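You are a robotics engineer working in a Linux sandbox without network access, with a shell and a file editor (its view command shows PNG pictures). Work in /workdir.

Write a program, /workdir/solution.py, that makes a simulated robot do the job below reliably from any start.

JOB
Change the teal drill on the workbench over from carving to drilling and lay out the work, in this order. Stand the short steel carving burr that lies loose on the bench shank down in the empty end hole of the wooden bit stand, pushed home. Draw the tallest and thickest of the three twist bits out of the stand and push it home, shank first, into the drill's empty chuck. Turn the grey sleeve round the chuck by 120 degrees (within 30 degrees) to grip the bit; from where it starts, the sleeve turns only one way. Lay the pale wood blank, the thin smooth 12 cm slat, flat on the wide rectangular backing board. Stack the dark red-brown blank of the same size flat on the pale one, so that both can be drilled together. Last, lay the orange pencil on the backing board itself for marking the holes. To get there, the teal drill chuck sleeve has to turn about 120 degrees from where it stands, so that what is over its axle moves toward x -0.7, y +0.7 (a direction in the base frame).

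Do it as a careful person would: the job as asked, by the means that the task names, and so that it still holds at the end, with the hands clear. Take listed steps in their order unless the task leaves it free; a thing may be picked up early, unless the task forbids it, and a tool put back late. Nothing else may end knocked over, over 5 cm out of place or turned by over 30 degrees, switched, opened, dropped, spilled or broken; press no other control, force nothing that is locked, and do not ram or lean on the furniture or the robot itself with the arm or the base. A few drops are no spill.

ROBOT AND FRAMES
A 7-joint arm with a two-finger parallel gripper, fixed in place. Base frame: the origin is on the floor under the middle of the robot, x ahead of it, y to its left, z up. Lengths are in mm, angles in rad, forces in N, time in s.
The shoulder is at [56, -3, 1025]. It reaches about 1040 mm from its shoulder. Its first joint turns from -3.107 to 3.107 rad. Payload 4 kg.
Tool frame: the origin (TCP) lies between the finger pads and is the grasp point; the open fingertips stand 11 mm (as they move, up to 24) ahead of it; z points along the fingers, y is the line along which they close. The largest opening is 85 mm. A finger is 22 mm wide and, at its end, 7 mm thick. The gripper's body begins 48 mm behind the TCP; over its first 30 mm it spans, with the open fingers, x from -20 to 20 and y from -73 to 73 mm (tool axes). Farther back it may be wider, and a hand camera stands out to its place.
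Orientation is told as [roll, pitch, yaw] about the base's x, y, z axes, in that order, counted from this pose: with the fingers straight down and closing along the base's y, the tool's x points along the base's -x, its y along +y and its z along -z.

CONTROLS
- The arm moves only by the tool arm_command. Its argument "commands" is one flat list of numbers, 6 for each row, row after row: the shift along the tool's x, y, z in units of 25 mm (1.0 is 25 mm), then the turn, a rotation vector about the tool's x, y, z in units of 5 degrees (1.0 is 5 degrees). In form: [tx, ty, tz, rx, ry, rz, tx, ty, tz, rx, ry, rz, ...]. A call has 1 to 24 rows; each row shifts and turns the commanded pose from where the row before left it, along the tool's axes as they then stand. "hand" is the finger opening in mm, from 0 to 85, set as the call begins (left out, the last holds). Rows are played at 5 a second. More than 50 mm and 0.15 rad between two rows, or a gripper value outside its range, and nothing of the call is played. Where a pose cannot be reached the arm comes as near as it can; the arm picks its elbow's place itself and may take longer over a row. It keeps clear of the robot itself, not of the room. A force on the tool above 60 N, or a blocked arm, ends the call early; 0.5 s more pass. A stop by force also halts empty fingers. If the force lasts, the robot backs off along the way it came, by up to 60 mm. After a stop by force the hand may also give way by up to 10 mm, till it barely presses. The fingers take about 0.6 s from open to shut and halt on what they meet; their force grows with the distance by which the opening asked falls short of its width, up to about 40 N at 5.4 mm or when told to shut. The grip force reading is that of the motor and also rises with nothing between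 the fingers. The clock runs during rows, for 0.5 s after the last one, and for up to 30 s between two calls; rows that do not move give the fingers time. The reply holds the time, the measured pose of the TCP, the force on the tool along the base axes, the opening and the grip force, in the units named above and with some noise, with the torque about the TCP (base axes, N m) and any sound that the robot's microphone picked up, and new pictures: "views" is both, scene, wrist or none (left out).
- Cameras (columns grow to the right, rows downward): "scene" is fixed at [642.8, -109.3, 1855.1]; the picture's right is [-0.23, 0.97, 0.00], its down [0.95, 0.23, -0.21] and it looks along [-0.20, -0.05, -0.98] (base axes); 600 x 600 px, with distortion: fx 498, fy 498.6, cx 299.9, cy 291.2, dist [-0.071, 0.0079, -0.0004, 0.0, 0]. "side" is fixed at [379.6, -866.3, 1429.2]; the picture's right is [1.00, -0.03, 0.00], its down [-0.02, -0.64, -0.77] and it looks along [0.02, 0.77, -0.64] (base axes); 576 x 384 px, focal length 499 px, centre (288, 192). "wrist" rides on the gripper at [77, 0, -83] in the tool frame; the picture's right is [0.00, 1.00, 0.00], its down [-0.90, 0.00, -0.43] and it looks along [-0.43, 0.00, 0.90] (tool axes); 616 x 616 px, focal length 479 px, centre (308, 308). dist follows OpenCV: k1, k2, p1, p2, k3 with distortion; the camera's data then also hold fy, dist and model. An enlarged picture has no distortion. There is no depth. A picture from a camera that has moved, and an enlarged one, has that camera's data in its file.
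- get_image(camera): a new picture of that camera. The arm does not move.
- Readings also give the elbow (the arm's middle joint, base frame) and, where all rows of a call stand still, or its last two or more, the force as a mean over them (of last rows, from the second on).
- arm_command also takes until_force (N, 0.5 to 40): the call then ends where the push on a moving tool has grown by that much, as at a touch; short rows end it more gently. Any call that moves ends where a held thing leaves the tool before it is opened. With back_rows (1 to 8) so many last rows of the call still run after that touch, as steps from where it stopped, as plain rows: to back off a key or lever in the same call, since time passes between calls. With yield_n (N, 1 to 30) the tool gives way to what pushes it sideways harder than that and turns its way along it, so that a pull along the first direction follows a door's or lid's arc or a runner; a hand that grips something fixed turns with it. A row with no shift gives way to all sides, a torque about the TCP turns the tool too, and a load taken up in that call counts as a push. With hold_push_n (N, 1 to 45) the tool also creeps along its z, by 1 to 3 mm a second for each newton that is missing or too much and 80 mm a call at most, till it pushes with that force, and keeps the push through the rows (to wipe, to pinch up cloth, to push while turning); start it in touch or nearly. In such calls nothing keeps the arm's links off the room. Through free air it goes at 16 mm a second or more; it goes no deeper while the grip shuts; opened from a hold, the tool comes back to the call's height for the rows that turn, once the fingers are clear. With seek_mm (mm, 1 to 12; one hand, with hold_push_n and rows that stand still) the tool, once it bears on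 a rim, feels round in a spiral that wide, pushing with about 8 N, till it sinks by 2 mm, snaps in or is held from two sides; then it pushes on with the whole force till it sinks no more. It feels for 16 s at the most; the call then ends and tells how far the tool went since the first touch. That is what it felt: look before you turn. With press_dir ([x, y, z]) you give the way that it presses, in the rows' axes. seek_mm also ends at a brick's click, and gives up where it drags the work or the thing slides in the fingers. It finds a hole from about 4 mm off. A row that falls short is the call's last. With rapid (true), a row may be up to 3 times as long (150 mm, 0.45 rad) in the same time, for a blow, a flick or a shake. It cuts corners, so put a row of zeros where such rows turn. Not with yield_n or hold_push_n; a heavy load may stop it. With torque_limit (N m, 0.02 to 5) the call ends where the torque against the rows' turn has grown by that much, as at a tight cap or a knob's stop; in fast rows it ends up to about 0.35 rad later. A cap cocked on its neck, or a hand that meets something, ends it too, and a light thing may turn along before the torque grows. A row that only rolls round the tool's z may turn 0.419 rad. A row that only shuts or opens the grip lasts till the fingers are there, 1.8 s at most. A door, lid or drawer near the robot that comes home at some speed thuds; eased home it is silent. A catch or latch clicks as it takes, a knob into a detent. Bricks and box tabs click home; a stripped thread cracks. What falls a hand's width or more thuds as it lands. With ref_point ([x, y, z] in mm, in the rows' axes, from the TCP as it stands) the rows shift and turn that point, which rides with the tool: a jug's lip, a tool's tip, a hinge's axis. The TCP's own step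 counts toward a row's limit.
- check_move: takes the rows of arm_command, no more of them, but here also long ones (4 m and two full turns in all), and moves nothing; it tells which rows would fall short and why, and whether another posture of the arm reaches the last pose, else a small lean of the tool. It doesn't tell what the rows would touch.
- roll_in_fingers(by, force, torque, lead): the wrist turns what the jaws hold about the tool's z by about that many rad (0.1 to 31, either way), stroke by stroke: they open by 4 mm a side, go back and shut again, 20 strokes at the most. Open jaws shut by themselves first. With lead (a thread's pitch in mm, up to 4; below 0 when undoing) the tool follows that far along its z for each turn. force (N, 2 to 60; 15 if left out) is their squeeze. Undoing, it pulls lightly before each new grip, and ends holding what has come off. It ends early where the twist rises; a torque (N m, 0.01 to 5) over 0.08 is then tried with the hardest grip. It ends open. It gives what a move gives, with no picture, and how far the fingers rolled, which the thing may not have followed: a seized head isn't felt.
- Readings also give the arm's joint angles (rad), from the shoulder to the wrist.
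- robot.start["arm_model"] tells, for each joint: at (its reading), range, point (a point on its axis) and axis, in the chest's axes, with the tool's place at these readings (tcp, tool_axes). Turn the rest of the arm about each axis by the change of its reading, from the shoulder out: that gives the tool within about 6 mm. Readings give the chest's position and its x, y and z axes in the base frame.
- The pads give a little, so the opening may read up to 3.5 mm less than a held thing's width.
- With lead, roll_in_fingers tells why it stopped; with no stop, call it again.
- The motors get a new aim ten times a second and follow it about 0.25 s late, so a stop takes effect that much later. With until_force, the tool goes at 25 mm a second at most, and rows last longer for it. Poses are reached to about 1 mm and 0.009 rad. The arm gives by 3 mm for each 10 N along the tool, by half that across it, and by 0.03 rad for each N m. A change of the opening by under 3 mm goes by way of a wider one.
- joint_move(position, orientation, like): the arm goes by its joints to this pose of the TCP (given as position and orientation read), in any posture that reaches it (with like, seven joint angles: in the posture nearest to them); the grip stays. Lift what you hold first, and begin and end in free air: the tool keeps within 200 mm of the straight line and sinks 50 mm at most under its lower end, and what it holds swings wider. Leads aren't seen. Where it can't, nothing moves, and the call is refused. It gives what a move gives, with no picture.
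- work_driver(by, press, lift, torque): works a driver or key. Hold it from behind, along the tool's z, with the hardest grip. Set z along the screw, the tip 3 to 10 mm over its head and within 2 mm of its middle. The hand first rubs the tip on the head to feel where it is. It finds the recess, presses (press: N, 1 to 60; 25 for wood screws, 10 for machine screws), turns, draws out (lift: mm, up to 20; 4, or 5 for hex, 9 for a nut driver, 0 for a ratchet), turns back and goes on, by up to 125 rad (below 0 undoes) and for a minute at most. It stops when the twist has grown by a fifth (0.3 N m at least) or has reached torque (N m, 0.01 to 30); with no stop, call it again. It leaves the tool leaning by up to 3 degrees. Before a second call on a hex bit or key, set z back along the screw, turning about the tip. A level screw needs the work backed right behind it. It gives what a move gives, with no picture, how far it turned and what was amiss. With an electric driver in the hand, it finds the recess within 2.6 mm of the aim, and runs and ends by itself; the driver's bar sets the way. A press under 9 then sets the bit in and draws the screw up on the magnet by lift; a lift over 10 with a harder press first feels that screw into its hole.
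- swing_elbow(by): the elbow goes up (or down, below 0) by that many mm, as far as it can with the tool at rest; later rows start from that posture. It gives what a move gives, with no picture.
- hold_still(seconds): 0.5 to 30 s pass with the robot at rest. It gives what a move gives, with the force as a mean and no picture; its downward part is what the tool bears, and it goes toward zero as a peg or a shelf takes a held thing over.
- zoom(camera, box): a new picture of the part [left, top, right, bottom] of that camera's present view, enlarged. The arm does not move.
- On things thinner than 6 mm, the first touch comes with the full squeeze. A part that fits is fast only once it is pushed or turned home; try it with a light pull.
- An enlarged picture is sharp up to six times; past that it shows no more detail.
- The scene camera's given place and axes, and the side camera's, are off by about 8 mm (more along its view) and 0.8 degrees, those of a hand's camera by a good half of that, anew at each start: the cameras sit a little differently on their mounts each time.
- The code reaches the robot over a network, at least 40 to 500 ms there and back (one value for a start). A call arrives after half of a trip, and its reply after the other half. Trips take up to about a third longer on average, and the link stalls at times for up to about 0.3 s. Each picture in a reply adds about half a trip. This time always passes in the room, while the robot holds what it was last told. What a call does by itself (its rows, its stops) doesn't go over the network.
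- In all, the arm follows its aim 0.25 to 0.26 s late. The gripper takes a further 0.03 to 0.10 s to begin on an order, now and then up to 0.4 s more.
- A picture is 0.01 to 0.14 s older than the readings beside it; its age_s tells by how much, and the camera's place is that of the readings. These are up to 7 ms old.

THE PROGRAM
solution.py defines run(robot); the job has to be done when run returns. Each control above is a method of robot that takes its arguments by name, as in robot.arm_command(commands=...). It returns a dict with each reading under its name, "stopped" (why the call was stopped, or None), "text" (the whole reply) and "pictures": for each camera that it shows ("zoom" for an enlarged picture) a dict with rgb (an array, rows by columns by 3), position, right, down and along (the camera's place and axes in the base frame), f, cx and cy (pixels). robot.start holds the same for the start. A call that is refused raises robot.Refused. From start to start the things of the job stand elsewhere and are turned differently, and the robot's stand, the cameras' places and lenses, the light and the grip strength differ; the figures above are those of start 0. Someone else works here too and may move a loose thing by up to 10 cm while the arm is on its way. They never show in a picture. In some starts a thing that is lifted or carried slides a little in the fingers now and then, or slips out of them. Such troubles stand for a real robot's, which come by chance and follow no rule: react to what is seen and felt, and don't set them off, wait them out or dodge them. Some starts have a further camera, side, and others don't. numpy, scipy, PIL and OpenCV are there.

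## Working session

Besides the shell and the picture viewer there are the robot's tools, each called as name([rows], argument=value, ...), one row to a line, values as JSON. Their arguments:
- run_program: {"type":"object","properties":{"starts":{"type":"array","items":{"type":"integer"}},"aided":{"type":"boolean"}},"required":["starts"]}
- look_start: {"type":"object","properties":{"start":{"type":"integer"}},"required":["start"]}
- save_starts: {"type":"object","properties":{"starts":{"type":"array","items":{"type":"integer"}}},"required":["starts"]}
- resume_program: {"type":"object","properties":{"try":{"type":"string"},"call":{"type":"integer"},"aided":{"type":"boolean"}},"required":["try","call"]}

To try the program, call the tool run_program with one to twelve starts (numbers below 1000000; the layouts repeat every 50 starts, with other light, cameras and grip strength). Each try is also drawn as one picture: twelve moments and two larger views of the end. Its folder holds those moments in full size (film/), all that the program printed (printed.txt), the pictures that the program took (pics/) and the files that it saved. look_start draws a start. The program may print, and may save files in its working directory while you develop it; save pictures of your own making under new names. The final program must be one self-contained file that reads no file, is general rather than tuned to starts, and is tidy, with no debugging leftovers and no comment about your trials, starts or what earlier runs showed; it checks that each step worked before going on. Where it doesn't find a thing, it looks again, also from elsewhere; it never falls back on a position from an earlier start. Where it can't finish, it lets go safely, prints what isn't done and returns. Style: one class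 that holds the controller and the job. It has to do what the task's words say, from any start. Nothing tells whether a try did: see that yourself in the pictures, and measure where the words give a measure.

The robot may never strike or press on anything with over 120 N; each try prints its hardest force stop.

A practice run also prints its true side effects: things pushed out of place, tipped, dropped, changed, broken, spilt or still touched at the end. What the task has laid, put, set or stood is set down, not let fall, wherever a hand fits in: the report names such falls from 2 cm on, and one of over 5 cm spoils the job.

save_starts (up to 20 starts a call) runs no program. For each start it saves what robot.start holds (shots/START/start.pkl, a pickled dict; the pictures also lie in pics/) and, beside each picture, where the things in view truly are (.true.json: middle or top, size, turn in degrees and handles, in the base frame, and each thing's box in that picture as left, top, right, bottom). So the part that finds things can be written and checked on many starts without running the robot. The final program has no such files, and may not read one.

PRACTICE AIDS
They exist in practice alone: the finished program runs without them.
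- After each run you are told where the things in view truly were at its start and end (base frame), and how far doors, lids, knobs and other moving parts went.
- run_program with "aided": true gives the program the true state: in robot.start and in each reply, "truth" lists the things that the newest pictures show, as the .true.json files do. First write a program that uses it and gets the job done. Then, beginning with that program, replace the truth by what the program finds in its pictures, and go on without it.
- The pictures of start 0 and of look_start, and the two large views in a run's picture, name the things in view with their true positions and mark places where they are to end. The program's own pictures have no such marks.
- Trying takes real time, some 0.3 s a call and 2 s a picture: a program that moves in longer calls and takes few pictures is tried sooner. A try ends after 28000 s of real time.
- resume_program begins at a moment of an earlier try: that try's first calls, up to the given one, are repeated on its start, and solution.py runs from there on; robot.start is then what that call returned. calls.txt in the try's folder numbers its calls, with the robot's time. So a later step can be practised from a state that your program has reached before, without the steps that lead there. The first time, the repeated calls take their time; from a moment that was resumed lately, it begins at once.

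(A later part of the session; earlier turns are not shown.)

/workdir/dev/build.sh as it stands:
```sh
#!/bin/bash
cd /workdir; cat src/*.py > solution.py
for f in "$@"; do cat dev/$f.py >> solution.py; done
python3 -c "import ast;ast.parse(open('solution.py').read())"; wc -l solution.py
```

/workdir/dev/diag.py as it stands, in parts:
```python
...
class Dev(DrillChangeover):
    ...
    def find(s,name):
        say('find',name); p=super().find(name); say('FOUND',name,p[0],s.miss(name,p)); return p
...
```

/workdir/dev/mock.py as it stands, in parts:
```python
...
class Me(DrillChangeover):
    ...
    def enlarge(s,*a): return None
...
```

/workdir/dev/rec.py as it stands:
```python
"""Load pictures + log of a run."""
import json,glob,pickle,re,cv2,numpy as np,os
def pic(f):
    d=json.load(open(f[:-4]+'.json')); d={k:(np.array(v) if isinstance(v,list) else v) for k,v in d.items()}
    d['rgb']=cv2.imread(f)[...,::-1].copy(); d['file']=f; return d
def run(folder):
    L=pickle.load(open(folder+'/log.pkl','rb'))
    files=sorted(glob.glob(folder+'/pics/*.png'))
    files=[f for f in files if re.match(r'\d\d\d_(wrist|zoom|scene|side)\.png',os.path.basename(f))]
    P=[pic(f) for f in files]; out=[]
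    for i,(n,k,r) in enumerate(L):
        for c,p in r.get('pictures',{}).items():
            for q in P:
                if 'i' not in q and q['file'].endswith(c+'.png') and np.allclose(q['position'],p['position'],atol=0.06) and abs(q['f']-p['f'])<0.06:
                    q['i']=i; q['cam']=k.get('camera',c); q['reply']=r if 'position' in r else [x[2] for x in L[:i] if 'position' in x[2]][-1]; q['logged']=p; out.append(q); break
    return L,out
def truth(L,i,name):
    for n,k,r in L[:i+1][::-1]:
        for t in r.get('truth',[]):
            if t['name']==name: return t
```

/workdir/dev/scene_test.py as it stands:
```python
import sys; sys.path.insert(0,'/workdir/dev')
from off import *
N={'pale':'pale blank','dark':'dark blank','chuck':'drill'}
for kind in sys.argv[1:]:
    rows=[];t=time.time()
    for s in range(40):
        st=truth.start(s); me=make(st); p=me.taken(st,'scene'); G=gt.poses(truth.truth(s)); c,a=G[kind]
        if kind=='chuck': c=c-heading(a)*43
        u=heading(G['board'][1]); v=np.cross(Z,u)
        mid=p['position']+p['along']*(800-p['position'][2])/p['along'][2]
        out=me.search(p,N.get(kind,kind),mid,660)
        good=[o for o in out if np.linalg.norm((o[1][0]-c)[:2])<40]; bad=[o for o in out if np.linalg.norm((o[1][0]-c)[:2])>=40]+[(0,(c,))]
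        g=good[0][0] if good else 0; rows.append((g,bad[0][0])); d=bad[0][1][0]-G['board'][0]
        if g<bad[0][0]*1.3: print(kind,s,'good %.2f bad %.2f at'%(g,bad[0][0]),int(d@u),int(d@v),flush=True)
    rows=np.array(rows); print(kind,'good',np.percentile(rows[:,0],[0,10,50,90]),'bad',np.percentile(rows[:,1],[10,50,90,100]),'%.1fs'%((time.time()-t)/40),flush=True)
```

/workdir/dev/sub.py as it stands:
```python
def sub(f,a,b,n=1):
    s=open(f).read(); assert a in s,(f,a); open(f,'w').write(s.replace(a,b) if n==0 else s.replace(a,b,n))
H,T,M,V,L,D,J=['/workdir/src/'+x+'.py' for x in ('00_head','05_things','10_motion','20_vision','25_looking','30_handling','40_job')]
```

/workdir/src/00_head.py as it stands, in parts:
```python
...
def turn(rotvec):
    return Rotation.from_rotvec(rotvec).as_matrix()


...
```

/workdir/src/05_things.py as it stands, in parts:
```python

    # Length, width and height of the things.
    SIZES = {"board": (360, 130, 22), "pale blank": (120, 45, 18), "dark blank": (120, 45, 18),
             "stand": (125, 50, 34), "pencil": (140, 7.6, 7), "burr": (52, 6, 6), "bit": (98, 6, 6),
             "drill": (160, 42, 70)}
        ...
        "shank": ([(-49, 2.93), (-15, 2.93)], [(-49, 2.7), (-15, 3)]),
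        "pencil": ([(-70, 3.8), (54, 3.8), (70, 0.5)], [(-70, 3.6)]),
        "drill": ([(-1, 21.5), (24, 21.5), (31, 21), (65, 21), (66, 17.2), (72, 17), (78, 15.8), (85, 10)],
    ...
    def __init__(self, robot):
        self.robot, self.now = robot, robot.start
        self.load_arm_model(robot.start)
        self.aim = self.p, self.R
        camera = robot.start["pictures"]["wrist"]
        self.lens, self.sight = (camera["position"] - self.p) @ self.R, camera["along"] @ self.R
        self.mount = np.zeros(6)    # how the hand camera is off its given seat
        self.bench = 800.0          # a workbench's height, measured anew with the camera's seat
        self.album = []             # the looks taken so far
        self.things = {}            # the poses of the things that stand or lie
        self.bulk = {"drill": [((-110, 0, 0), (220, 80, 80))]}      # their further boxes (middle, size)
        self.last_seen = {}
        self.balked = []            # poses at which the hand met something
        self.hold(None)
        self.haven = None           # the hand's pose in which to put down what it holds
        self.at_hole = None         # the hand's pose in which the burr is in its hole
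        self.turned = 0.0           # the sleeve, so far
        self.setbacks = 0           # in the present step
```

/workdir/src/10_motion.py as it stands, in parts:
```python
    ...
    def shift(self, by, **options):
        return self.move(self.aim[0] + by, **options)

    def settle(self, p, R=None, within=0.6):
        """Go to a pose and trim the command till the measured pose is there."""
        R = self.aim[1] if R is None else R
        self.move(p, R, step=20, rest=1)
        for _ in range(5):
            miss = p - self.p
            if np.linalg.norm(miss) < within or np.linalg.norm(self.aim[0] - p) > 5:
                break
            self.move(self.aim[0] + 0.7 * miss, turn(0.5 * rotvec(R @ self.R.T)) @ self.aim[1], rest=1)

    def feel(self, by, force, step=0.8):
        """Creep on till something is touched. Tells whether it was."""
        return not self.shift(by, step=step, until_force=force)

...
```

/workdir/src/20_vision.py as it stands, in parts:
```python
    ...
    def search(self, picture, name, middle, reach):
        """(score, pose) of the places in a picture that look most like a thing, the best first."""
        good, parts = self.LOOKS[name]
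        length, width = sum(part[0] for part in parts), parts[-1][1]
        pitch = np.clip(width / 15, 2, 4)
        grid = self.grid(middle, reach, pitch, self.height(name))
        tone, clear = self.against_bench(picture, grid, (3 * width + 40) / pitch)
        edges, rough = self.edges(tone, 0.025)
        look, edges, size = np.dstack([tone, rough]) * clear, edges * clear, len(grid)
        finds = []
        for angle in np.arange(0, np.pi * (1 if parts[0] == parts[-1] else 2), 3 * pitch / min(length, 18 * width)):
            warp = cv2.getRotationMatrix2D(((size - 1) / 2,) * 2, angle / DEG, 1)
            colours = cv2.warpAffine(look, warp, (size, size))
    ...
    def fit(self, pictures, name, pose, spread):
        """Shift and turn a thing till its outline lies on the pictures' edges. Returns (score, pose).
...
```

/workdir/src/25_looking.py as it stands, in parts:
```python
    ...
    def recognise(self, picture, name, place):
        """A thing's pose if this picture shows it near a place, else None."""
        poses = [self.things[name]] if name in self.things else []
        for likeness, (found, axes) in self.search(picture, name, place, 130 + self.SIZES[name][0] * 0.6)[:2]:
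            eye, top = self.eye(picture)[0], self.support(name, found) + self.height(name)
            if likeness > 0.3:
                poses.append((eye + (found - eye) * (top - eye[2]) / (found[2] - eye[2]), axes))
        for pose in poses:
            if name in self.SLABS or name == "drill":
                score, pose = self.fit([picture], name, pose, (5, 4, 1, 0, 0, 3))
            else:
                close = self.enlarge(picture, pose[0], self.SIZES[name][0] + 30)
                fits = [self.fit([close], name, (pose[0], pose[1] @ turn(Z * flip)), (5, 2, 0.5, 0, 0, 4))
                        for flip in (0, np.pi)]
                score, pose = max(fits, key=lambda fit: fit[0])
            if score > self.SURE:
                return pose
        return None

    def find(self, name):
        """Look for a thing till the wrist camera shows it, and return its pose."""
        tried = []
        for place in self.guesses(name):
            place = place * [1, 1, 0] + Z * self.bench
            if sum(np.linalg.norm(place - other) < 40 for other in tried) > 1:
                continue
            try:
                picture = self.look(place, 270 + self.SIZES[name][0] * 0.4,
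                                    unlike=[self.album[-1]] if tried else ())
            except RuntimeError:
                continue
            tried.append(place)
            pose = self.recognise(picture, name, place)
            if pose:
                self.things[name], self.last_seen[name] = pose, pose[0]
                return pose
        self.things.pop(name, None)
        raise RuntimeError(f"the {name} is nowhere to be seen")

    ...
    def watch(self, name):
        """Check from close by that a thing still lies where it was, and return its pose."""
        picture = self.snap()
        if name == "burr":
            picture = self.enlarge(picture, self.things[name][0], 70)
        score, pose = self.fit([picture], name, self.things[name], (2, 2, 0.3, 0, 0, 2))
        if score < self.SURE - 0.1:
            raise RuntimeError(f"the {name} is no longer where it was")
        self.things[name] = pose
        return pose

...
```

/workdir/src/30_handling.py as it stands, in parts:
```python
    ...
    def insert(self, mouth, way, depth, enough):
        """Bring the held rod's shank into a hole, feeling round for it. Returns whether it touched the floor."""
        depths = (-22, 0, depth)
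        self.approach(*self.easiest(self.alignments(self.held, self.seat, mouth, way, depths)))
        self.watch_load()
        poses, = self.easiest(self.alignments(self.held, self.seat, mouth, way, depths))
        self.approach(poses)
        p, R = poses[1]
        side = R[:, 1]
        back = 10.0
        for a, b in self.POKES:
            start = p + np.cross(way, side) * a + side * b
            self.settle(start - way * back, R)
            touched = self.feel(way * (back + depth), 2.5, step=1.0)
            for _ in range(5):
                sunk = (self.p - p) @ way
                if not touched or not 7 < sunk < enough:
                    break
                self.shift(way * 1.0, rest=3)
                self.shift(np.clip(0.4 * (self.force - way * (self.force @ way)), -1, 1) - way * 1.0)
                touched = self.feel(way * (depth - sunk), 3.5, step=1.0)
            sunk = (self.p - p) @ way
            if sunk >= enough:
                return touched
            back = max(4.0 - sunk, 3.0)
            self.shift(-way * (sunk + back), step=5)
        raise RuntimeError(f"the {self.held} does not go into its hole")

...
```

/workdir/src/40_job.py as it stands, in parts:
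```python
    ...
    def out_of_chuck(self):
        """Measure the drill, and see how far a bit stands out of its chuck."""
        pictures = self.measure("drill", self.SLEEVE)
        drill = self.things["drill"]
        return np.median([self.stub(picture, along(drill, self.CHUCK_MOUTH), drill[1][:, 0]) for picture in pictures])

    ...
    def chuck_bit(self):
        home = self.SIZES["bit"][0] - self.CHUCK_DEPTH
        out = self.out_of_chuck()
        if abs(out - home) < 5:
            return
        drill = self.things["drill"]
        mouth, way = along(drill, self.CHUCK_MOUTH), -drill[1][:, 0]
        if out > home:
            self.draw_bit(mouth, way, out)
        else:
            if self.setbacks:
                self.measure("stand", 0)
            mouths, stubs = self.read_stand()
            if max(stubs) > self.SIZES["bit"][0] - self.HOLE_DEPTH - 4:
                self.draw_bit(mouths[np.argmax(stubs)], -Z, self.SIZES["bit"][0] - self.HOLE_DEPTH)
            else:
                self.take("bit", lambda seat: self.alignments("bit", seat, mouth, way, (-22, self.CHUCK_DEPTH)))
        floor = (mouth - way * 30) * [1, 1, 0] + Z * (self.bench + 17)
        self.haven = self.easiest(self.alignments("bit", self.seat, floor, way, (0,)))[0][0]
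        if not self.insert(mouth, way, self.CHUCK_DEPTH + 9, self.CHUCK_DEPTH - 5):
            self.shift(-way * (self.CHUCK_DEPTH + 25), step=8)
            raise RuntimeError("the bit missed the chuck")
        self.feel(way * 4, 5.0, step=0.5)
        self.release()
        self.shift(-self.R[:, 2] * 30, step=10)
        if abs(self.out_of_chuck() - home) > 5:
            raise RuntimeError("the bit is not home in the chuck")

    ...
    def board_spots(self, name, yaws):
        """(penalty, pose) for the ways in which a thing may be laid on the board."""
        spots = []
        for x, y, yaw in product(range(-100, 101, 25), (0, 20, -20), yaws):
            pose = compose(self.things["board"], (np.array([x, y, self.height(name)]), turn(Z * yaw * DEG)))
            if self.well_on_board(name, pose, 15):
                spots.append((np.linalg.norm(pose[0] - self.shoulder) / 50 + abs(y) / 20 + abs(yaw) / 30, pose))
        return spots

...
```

View /tmp/v/o.png

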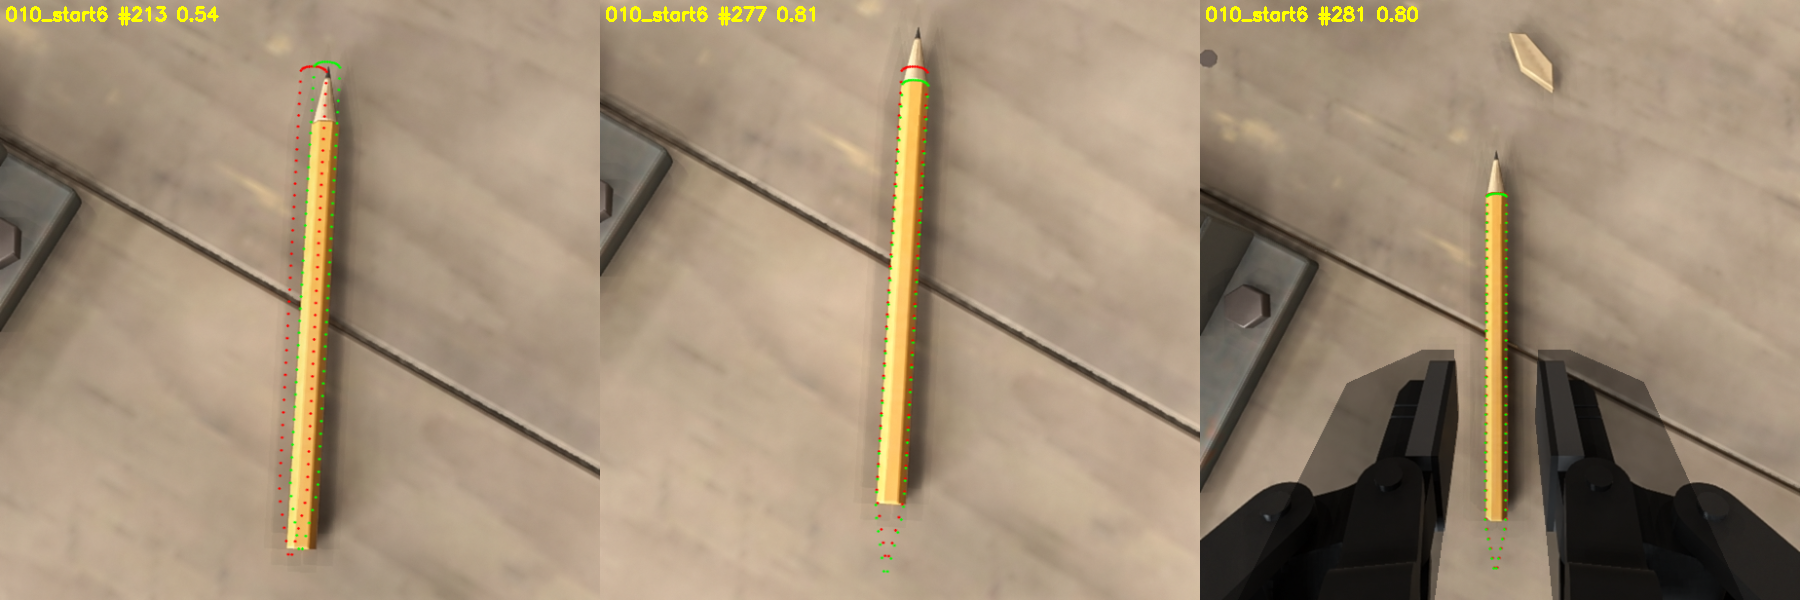

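```bash
cd /workdir/dev && python3 - <<'EOF'
from sub import *
sub(T,'"pencil": (140, 7.6, 7)','"pencil": (157, 7.6, 7)')
sub(T,"    # Length, width and height of the things.\n","    # Length, width and height of the things; the pencil's allows for a point at either end.\n")
sub(T,'"pencil": ([(-70, 3.8), (54, 3.8), (70, 0.5)], [(-70, 3.6)]),','"pencil": ([(-61.5, 3.8), (61.5, 3.8)], [(-61.5, 3.6), (61.5, 3.6)]),')
sub(T,"        self.last_seen = {}\n","        self.last_seen = {}\n        self.clarity = 0.0          # how well the thing last found showed\n")
sub(V,"pitch = np.clip(width / 15, 2, 4)","pitch = np.clip(np.mean([part[1] for part in parts]) / 15, 2, 4)")
s=open(L).read(); a=s.index('        for pose in poses:\n            if name in self.SLABS'); b=s.index('    def find(self')
s=s[:a]+'''        for place, axes in poses:
            if self.SIZES[name][1] > 20:
                fits = [self.fit([picture], name, (place, axes), (5, 4, 0, 0, 0, 3))]
            else:
                close = self.enlarge(picture, place, self.SIZES[name][0] + 30)
                fits = [self.fit([close], name, (place, axes @ turn(Z * flip)), (5, 2, 0, 0, 0, 4))
                        for flip in (0, np.pi)]
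            self.clarity, pose = max(fits, key=lambda fit: fit[0])
            if self.clarity > self.SURE:
                return pose
        return None

'''+s[b:]
open(L,'w').write(s)
sub(L,'''self.things[name], (2, 2, 0.3, 0, 0, 2))
        if score < self.SURE - 0.1:''','''self.things[name], (0.5, 1.5, 0, 0, 0, 1.5))
        if score < self.clarity * 0.7 * 0.9 ** self.setbacks:''')
sub(D,'''            for _ in range(5):
                sunk = (self.p - p) @ way
                if not touched or not 7 < sunk < enough:
                    break
                self.shift(way * 1.0, rest=3)
                self.shift(np.clip(0.4 * (self.force - way * (self.force @ way)), -1, 1) - way * 1.0)
                touched = self.feel(way * (depth - sunk), 3.5, step=1.0)
            sunk = (self.p - p) @ way
''','''            sunk = (self.p - p) @ way
            for _ in range(6):
                if not touched or sunk < 7:
                    break
                self.shift(way * 0.5, rest=3)
                self.shift(np.clip(0.4 * (self.force - way * (self.force @ way)), -1, 1) - way * 1.5)
                touched = self.feel(way * (depth - sunk + 1), 5.0, step=0.5)
                before, sunk = sunk, (self.p - p) @ way
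                if sunk >= enough and sunk < before + 1.5:
                    break
''')
sub(J,"        self.feel(way * 4, 5.0, step=0.5)\n","")
sub(J,"        if abs(out - home) < 5:\n","        if home - 15 < out < home + 2:\n")
sub(J,"        if abs(self.out_of_chuck() - home) > 5:\n","        if not home - 15 < self.out_of_chuck() < home + 2:\n")
sub(J,"range(-100, 101, 25)","range(-100, 101, 20)")
EOF
sed -i "s/N={'pale'/me0=None;N={'pale'/" scene_test.py; sed -i 's/^def make(start):.*/def make(start):/; s/    me=DrillChangeover.__new__.*/    return DrillChangeover(type("B",(),dict(start=start)))/' off.py; export OMP_NUM_THREADS=1; timeout 500 python3 scene_test.py chuck; ./build.sh diag
```

```text
chuck 1 good 0.56 bad 0.67 at -106 -374
chuck 5 good 1.03 bad 0.80 at -108 -381
chuck 8 good 0.78 bad 0.72 at -252 -378
chuck 13 good 1.00 bad 1.21 at -394 -441
chuck 14 good 1.08 bad 0.83 at -102 -394
chuck 15 good 0.80 bad 0.70 at -109 -399
chuck 18 good 0.70 bad 0.64 at -329 601
chuck 20 good 0.67 bad 0.94 at -134 -398
chuck 23 good 0.65 bad 0.73 at -70 -378
chuck 25 good 0.83 bad 0.75 at -359 -445
chuck 26 good 0.95 bad 0.79 at -614 21
chuck 27 good 0.67 bad 0.52 at -613 23
chuck 30 good 0.99 bad 0.80 at -104 -402
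chuck 31 good 0.92 bad 0.92 at -131 -371
chuck 33 good 0.69 bad 0.70 at -111 -375
chuck 34 good 0.91 bad 0.77 at -168 -375
chuck 36 good 0.90 bad 0.79 at -107 -400
chuck 37 good 0.66 bad 0.75 at -537 638
chuck 39 good 0.00 bad 0.83 at -701 -452
chuck good [0.   0.67 0.96 1.12] bad [0.54 0.73 0.83 1.21] 4.9s
1190 solution.py
```

```bash
cd /workdir && ls && ls src dev runs && wc -l src/*.py && cat dev/build.sh && cat src/00_head.py src/05_things.py
```

```text
dev
pics
runs
shots
solution.py
src
start0
dev:
base.py
build.sh
cal1.py
cal2.py
ctl.py
devbase.py
diag.py
e1.py
e2.py
e3.py
e4.py
e5.py
e6.py
find1.py
find2.py
find3.py
gt.py
ik.py
kin.py
m.py
mock.py
mont.py
off.py
ortho.py
rec.py
scene_test.py
show.py
sub.py
t1.py
t2.py
truth.py

runs:
003_start2
004_start2
005_start2
006_start2
007_start2
008_start2
009_start0
009_start3
009_start36
009_start39
009_start4
009_start6
010_start0
010_start3
010_start4
010_start6
011_start4
012_start4

src:
00_head.py
05_things.py
10_motion.py
20_vision.py
25_looking.py
30_handling.py
40_job.py
   89 src/00_head.py
   76 src/05_things.py
  269 src/10_motion.py
  222 src/20_vision.py
  133 src/25_looking.py
  135 src/30_handling.py
  192 src/40_job.py
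 1116 total
#!/bin/bash
cd /workdir; cat src/*.py > solution.py
for f in "$@"; do cat dev/$f.py >> solution.py; done
python3 -c "import ast;ast.parse(open('solution.py').read())"; wc -l solution.py
"""Change a drill over from carving to drilling and lay out the work.

Lengths are in mm, angles in rad and forces in N, in the robot's base frame
unless a name says otherwise. A pose is a pair (position, rotation matrix).
A thing's x axis runs along it; a slab's pose is the middle of its top face.
"""
from itertools import product

import cv2
import numpy as np
from scipy import ndimage
from scipy.optimize import least_squares
from scipy.spatial.transform import Rotation

X, Y, Z = np.eye(3)
DEG = np.pi / 180


def unit(v):
    v = np.asarray(v, float)
    return v / np.linalg.norm(v, axis=-1, keepdims=True)


def turn(rotvec):
    return Rotation.from_rotvec(rotvec).as_matrix()


def rotvec(matrix):
    return Rotation.from_matrix(matrix).as_rotvec()


def between(a, b):
    """The angle between two rotations."""
    return np.arccos(np.clip((np.trace(a.T @ b) - 1) / 2, -1, 1))


def heading(angle):
    return np.array([np.cos(angle), np.sin(angle), 0.0])


def bearing(v):
    return np.arctan2(v[1], v[0])


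def level(v):
    """The horizontal direction of v."""
    return unit(v * [1, 1, 0])


def frame(z, x):
    """The rotation with this z axis and an x axis as near to x as can be."""
    z = unit(z)
    x = unit(x - z * (x @ z))
    return np.column_stack([x, np.cross(z, x), z])


def compose(outer, inner):
    return outer[0] + outer[1] @ inner[0], outer[1] @ inner[1]


def inverse(pose):
    return -pose[0] @ pose[1], pose[1].T


def along(pose, x):
    """The point at x on a thing's long axis."""
    return pose[0] + pose[1][:, 0] * x


def blur(layer, sigma):
    return cv2.GaussianBlur(layer, (0, 0), max(sigma, 0.01))


class DrillChangeover:
    """The arm's controller, what it sees, and the job."""

    # The hand, in the tool frame; balls are (x, y, z, radius).
    FINGERS_DOWN = np.diag([-1.0, 1.0, -1.0])
    HAND_BALLS = np.array([[0, 35, 5, 22], [0, -35, 5, 22], [0, 52, -60, 22], [0, -52, -60, 22],
                           [0, 0, -65, 22], [77, 0, -90, 35], [0, 0, -105, 42], [55, 0, -175, 45],
                           [0, 0, -175, 48], [0, 0, -245, 48], [0, 0, -310, 58]], float)
    PAD = 11.0              # half the width of a finger
    HEADROOM = 160.0        # of the hand over the bench while it travels
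    SWIVELS = np.arange(-70, 71, 10) * DEG
    TRIES = 6               # for each step of the job
    SURE = 0.33             # the share of a thing's outline that a picture has to show
    # Where a rod feels for a hole: (in the plane of the jaws, across it) from where it should be.
    POKES = ((0, 0), (1.8, 0), (-1.8, 0), (0.9, 1.6), (-0.9, 1.6), (0.9, -1.6), (-0.9, -1.6), (3.6, 0),
             (-3.6, 0), (2.7, 1.6), (-2.7, 1.6), (2.7, -1.6), (-2.7, -1.6), (5.4, 0), (-5.4, 0))

    # Length, width and height of the things; the pencil's allows for a point at either end.
    SIZES = {"board": (360, 130, 22), "pale blank": (120, 45, 18), "dark blank": (120, 45, 18),
             "stand": (125, 50, 34), "pencil": (157, 7.6, 7), "burr": (52, 6, 6), "bit": (98, 6, 6),
             "drill": (160, 42, 70)}
    SLABS = ("board", "pale blank", "dark blank", "stand")
    # Round things: their profile (place along, radius), and the rings that show on them.
    ROUNDS = {
        "burr": ([(-26, 3), (12, 3), (15, 3.3), (19, 2.8), (23, 1.4), (26, 0)], [(-26, 2.7), (12, 2.8)]),
        "bit": ([(-49, 3), (47, 3), (49, 0)], [(-49, 2.7), (-15, 3)]),
        "shank": ([(-49, 2.93), (-15, 2.93)], [(-49, 2.7), (-15, 3)]),
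        "pencil": ([(-61.5, 3.8), (61.5, 3.8)], [(-61.5, 3.6), (61.5, 3.6)]),
        "drill": ([(-1, 21.5), (24, 21.5), (31, 21), (65, 21), (66, 17.2), (72, 17), (78, 15.8), (85, 10)],
                  [(38.7, 20.6), (55, 20.6)]),
    }
    HOLES, HOLE_RADIUS, HOLE_DEPTH = (-42, -14, 14, 42), 4.5, 26.0
    SLEEVE, CHUCK_MOUTH, CHUCK_DEPTH = 46.0, 90.0, 34.0
    SLEEVE_TURN = 120 * DEG

    # Brightness, redness and yellowness from red, green and blue.
    OPPONENTS = np.float32([[1 / 3, 1, 0], [1 / 3, -1, 1], [1 / 3, 0, -1]])
    # Usual value and spread of these, against the bench's wood, and of the roughness.
    COLOURS = {
        "bench": ((-0.03, 0, 0, 0.03), (0.25, 0.03, 0.03, 0.05)),
        "board": ((0.08, 0, 0.03, 0.02), (0.08, 0.03, 0.025, 0.03)),
        "pale": ((0.21, 0.02, 0.08, 0.035), (0.12, 0.06, 0.04, 0.03)),
        "dark": ((-0.18, 0.14, 0.05, 0.025), (0.12, 0.03, 0.04, 0.03)),
        "stand": ((-0.19, 0.05, 0.06, 0.095), (0.15, 0.025, 0.03, 0.03)),
        "orange": ((0.05, 0.05, 0.25, 0.2), (0.2, 0.08, 0.09, 0.12)),
        "steel": ((-0.04, -0.065, -0.095, 0.21), (0.25, 0.03, 0.04, 0.1)),
        "sleeve": ((-0.35, -0.085, -0.115, 0.14), (0.15, 0.03, 0.04, 0.08)),
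        "gearbox": ((0.25, -0.12, -0.16, 0.09), (0.2, 0.04, 0.05, 0.06)),
        "teal": ((-0.05, -0.14, -0.12, 0.12), (0.15, 0.04, 0.04, 0.06)),
    }
    # Things from above: the score of a good likeness, and their parts (length, width, colour).
    LOOKS = {
        "board": (0.7, [(120, 130, "board")] * 3),
        "pale blank": (0.65, [(40, 45, "pale")] * 3),
        "dark blank": (0.65, [(40, 45, "dark")] * 3),
        "stand": (0.62, [(42, 50, "stand")] * 3),
        "pencil": (0.6, [(44, 8, "orange")] * 3),
        "burr": (0.7, [(24, 6, "steel")] * 2),
        "bit": (0.7, [(32, 6, "steel")] * 3),
        "drill": (0.25, [(40, 74, "teal"), (40, 66, "gearbox"), (30, 44, "gearbox"), (36, 42, "sleeve"),
                         (16, 31, "steel")]),
    }

    # Ways to grip a lying thing: the sides that the camera may be on, the hand's pitch (camera up
    # above 0), the place along the thing, and the skew of the jaws. The best come first.
    GRIPS = {
        "burr": ((1,), (-15, -12, -9, -6, -20, -25), (-2,), (0,)),
        "bit": ((-1,), (10, 0, 20, 30, -10), (20,), (0,)),
        "pale blank": ((1, -1), (0, 15, 30, 45), (0, 20, -20), (0, 15, -15, 30, -30)),
        "dark blank": ((1, -1), (0, 15, 30, 45), (0, 20, -20), (0, 15, -15, 30, -30)),
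        "pencil": ((1, -1), (0, 15, 30, 45, 55), (0, 35, -35), (0, 15, -15, 30, -30, 45, -45)),
    }

    def __init__(self, robot):
        self.robot, self.now = robot, robot.start
        self.load_arm_model(robot.start)
        self.aim = self.p, self.R
        camera = robot.start["pictures"]["wrist"]
        self.lens, self.sight = (camera["position"] - self.p) @ self.R, camera["along"] @ self.R
        self.mount = np.zeros(6)    # how the hand camera is off its given seat
        self.bench = 800.0          # a workbench's height, measured anew with the camera's seat
        self.album = []             # the looks taken so far
        self.things = {}            # the poses of the things that stand or lie
        self.bulk = {"drill": [((-110, 0, 0), (220, 80, 80))]}      # their further boxes (middle, size)
        self.last_seen = {}
        self.clarity = 0.0          # how well the thing last found showed
        self.balked = []            # poses at which the hand met something
        self.hold(None)
        self.haven = None           # the hand's pose in which to put down what it holds
        self.at_hole = None         # the hand's pose in which the burr is in its hole
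        self.turned = 0.0           # the sleeve, so far
        self.setbacks = 0           # in the present step
```

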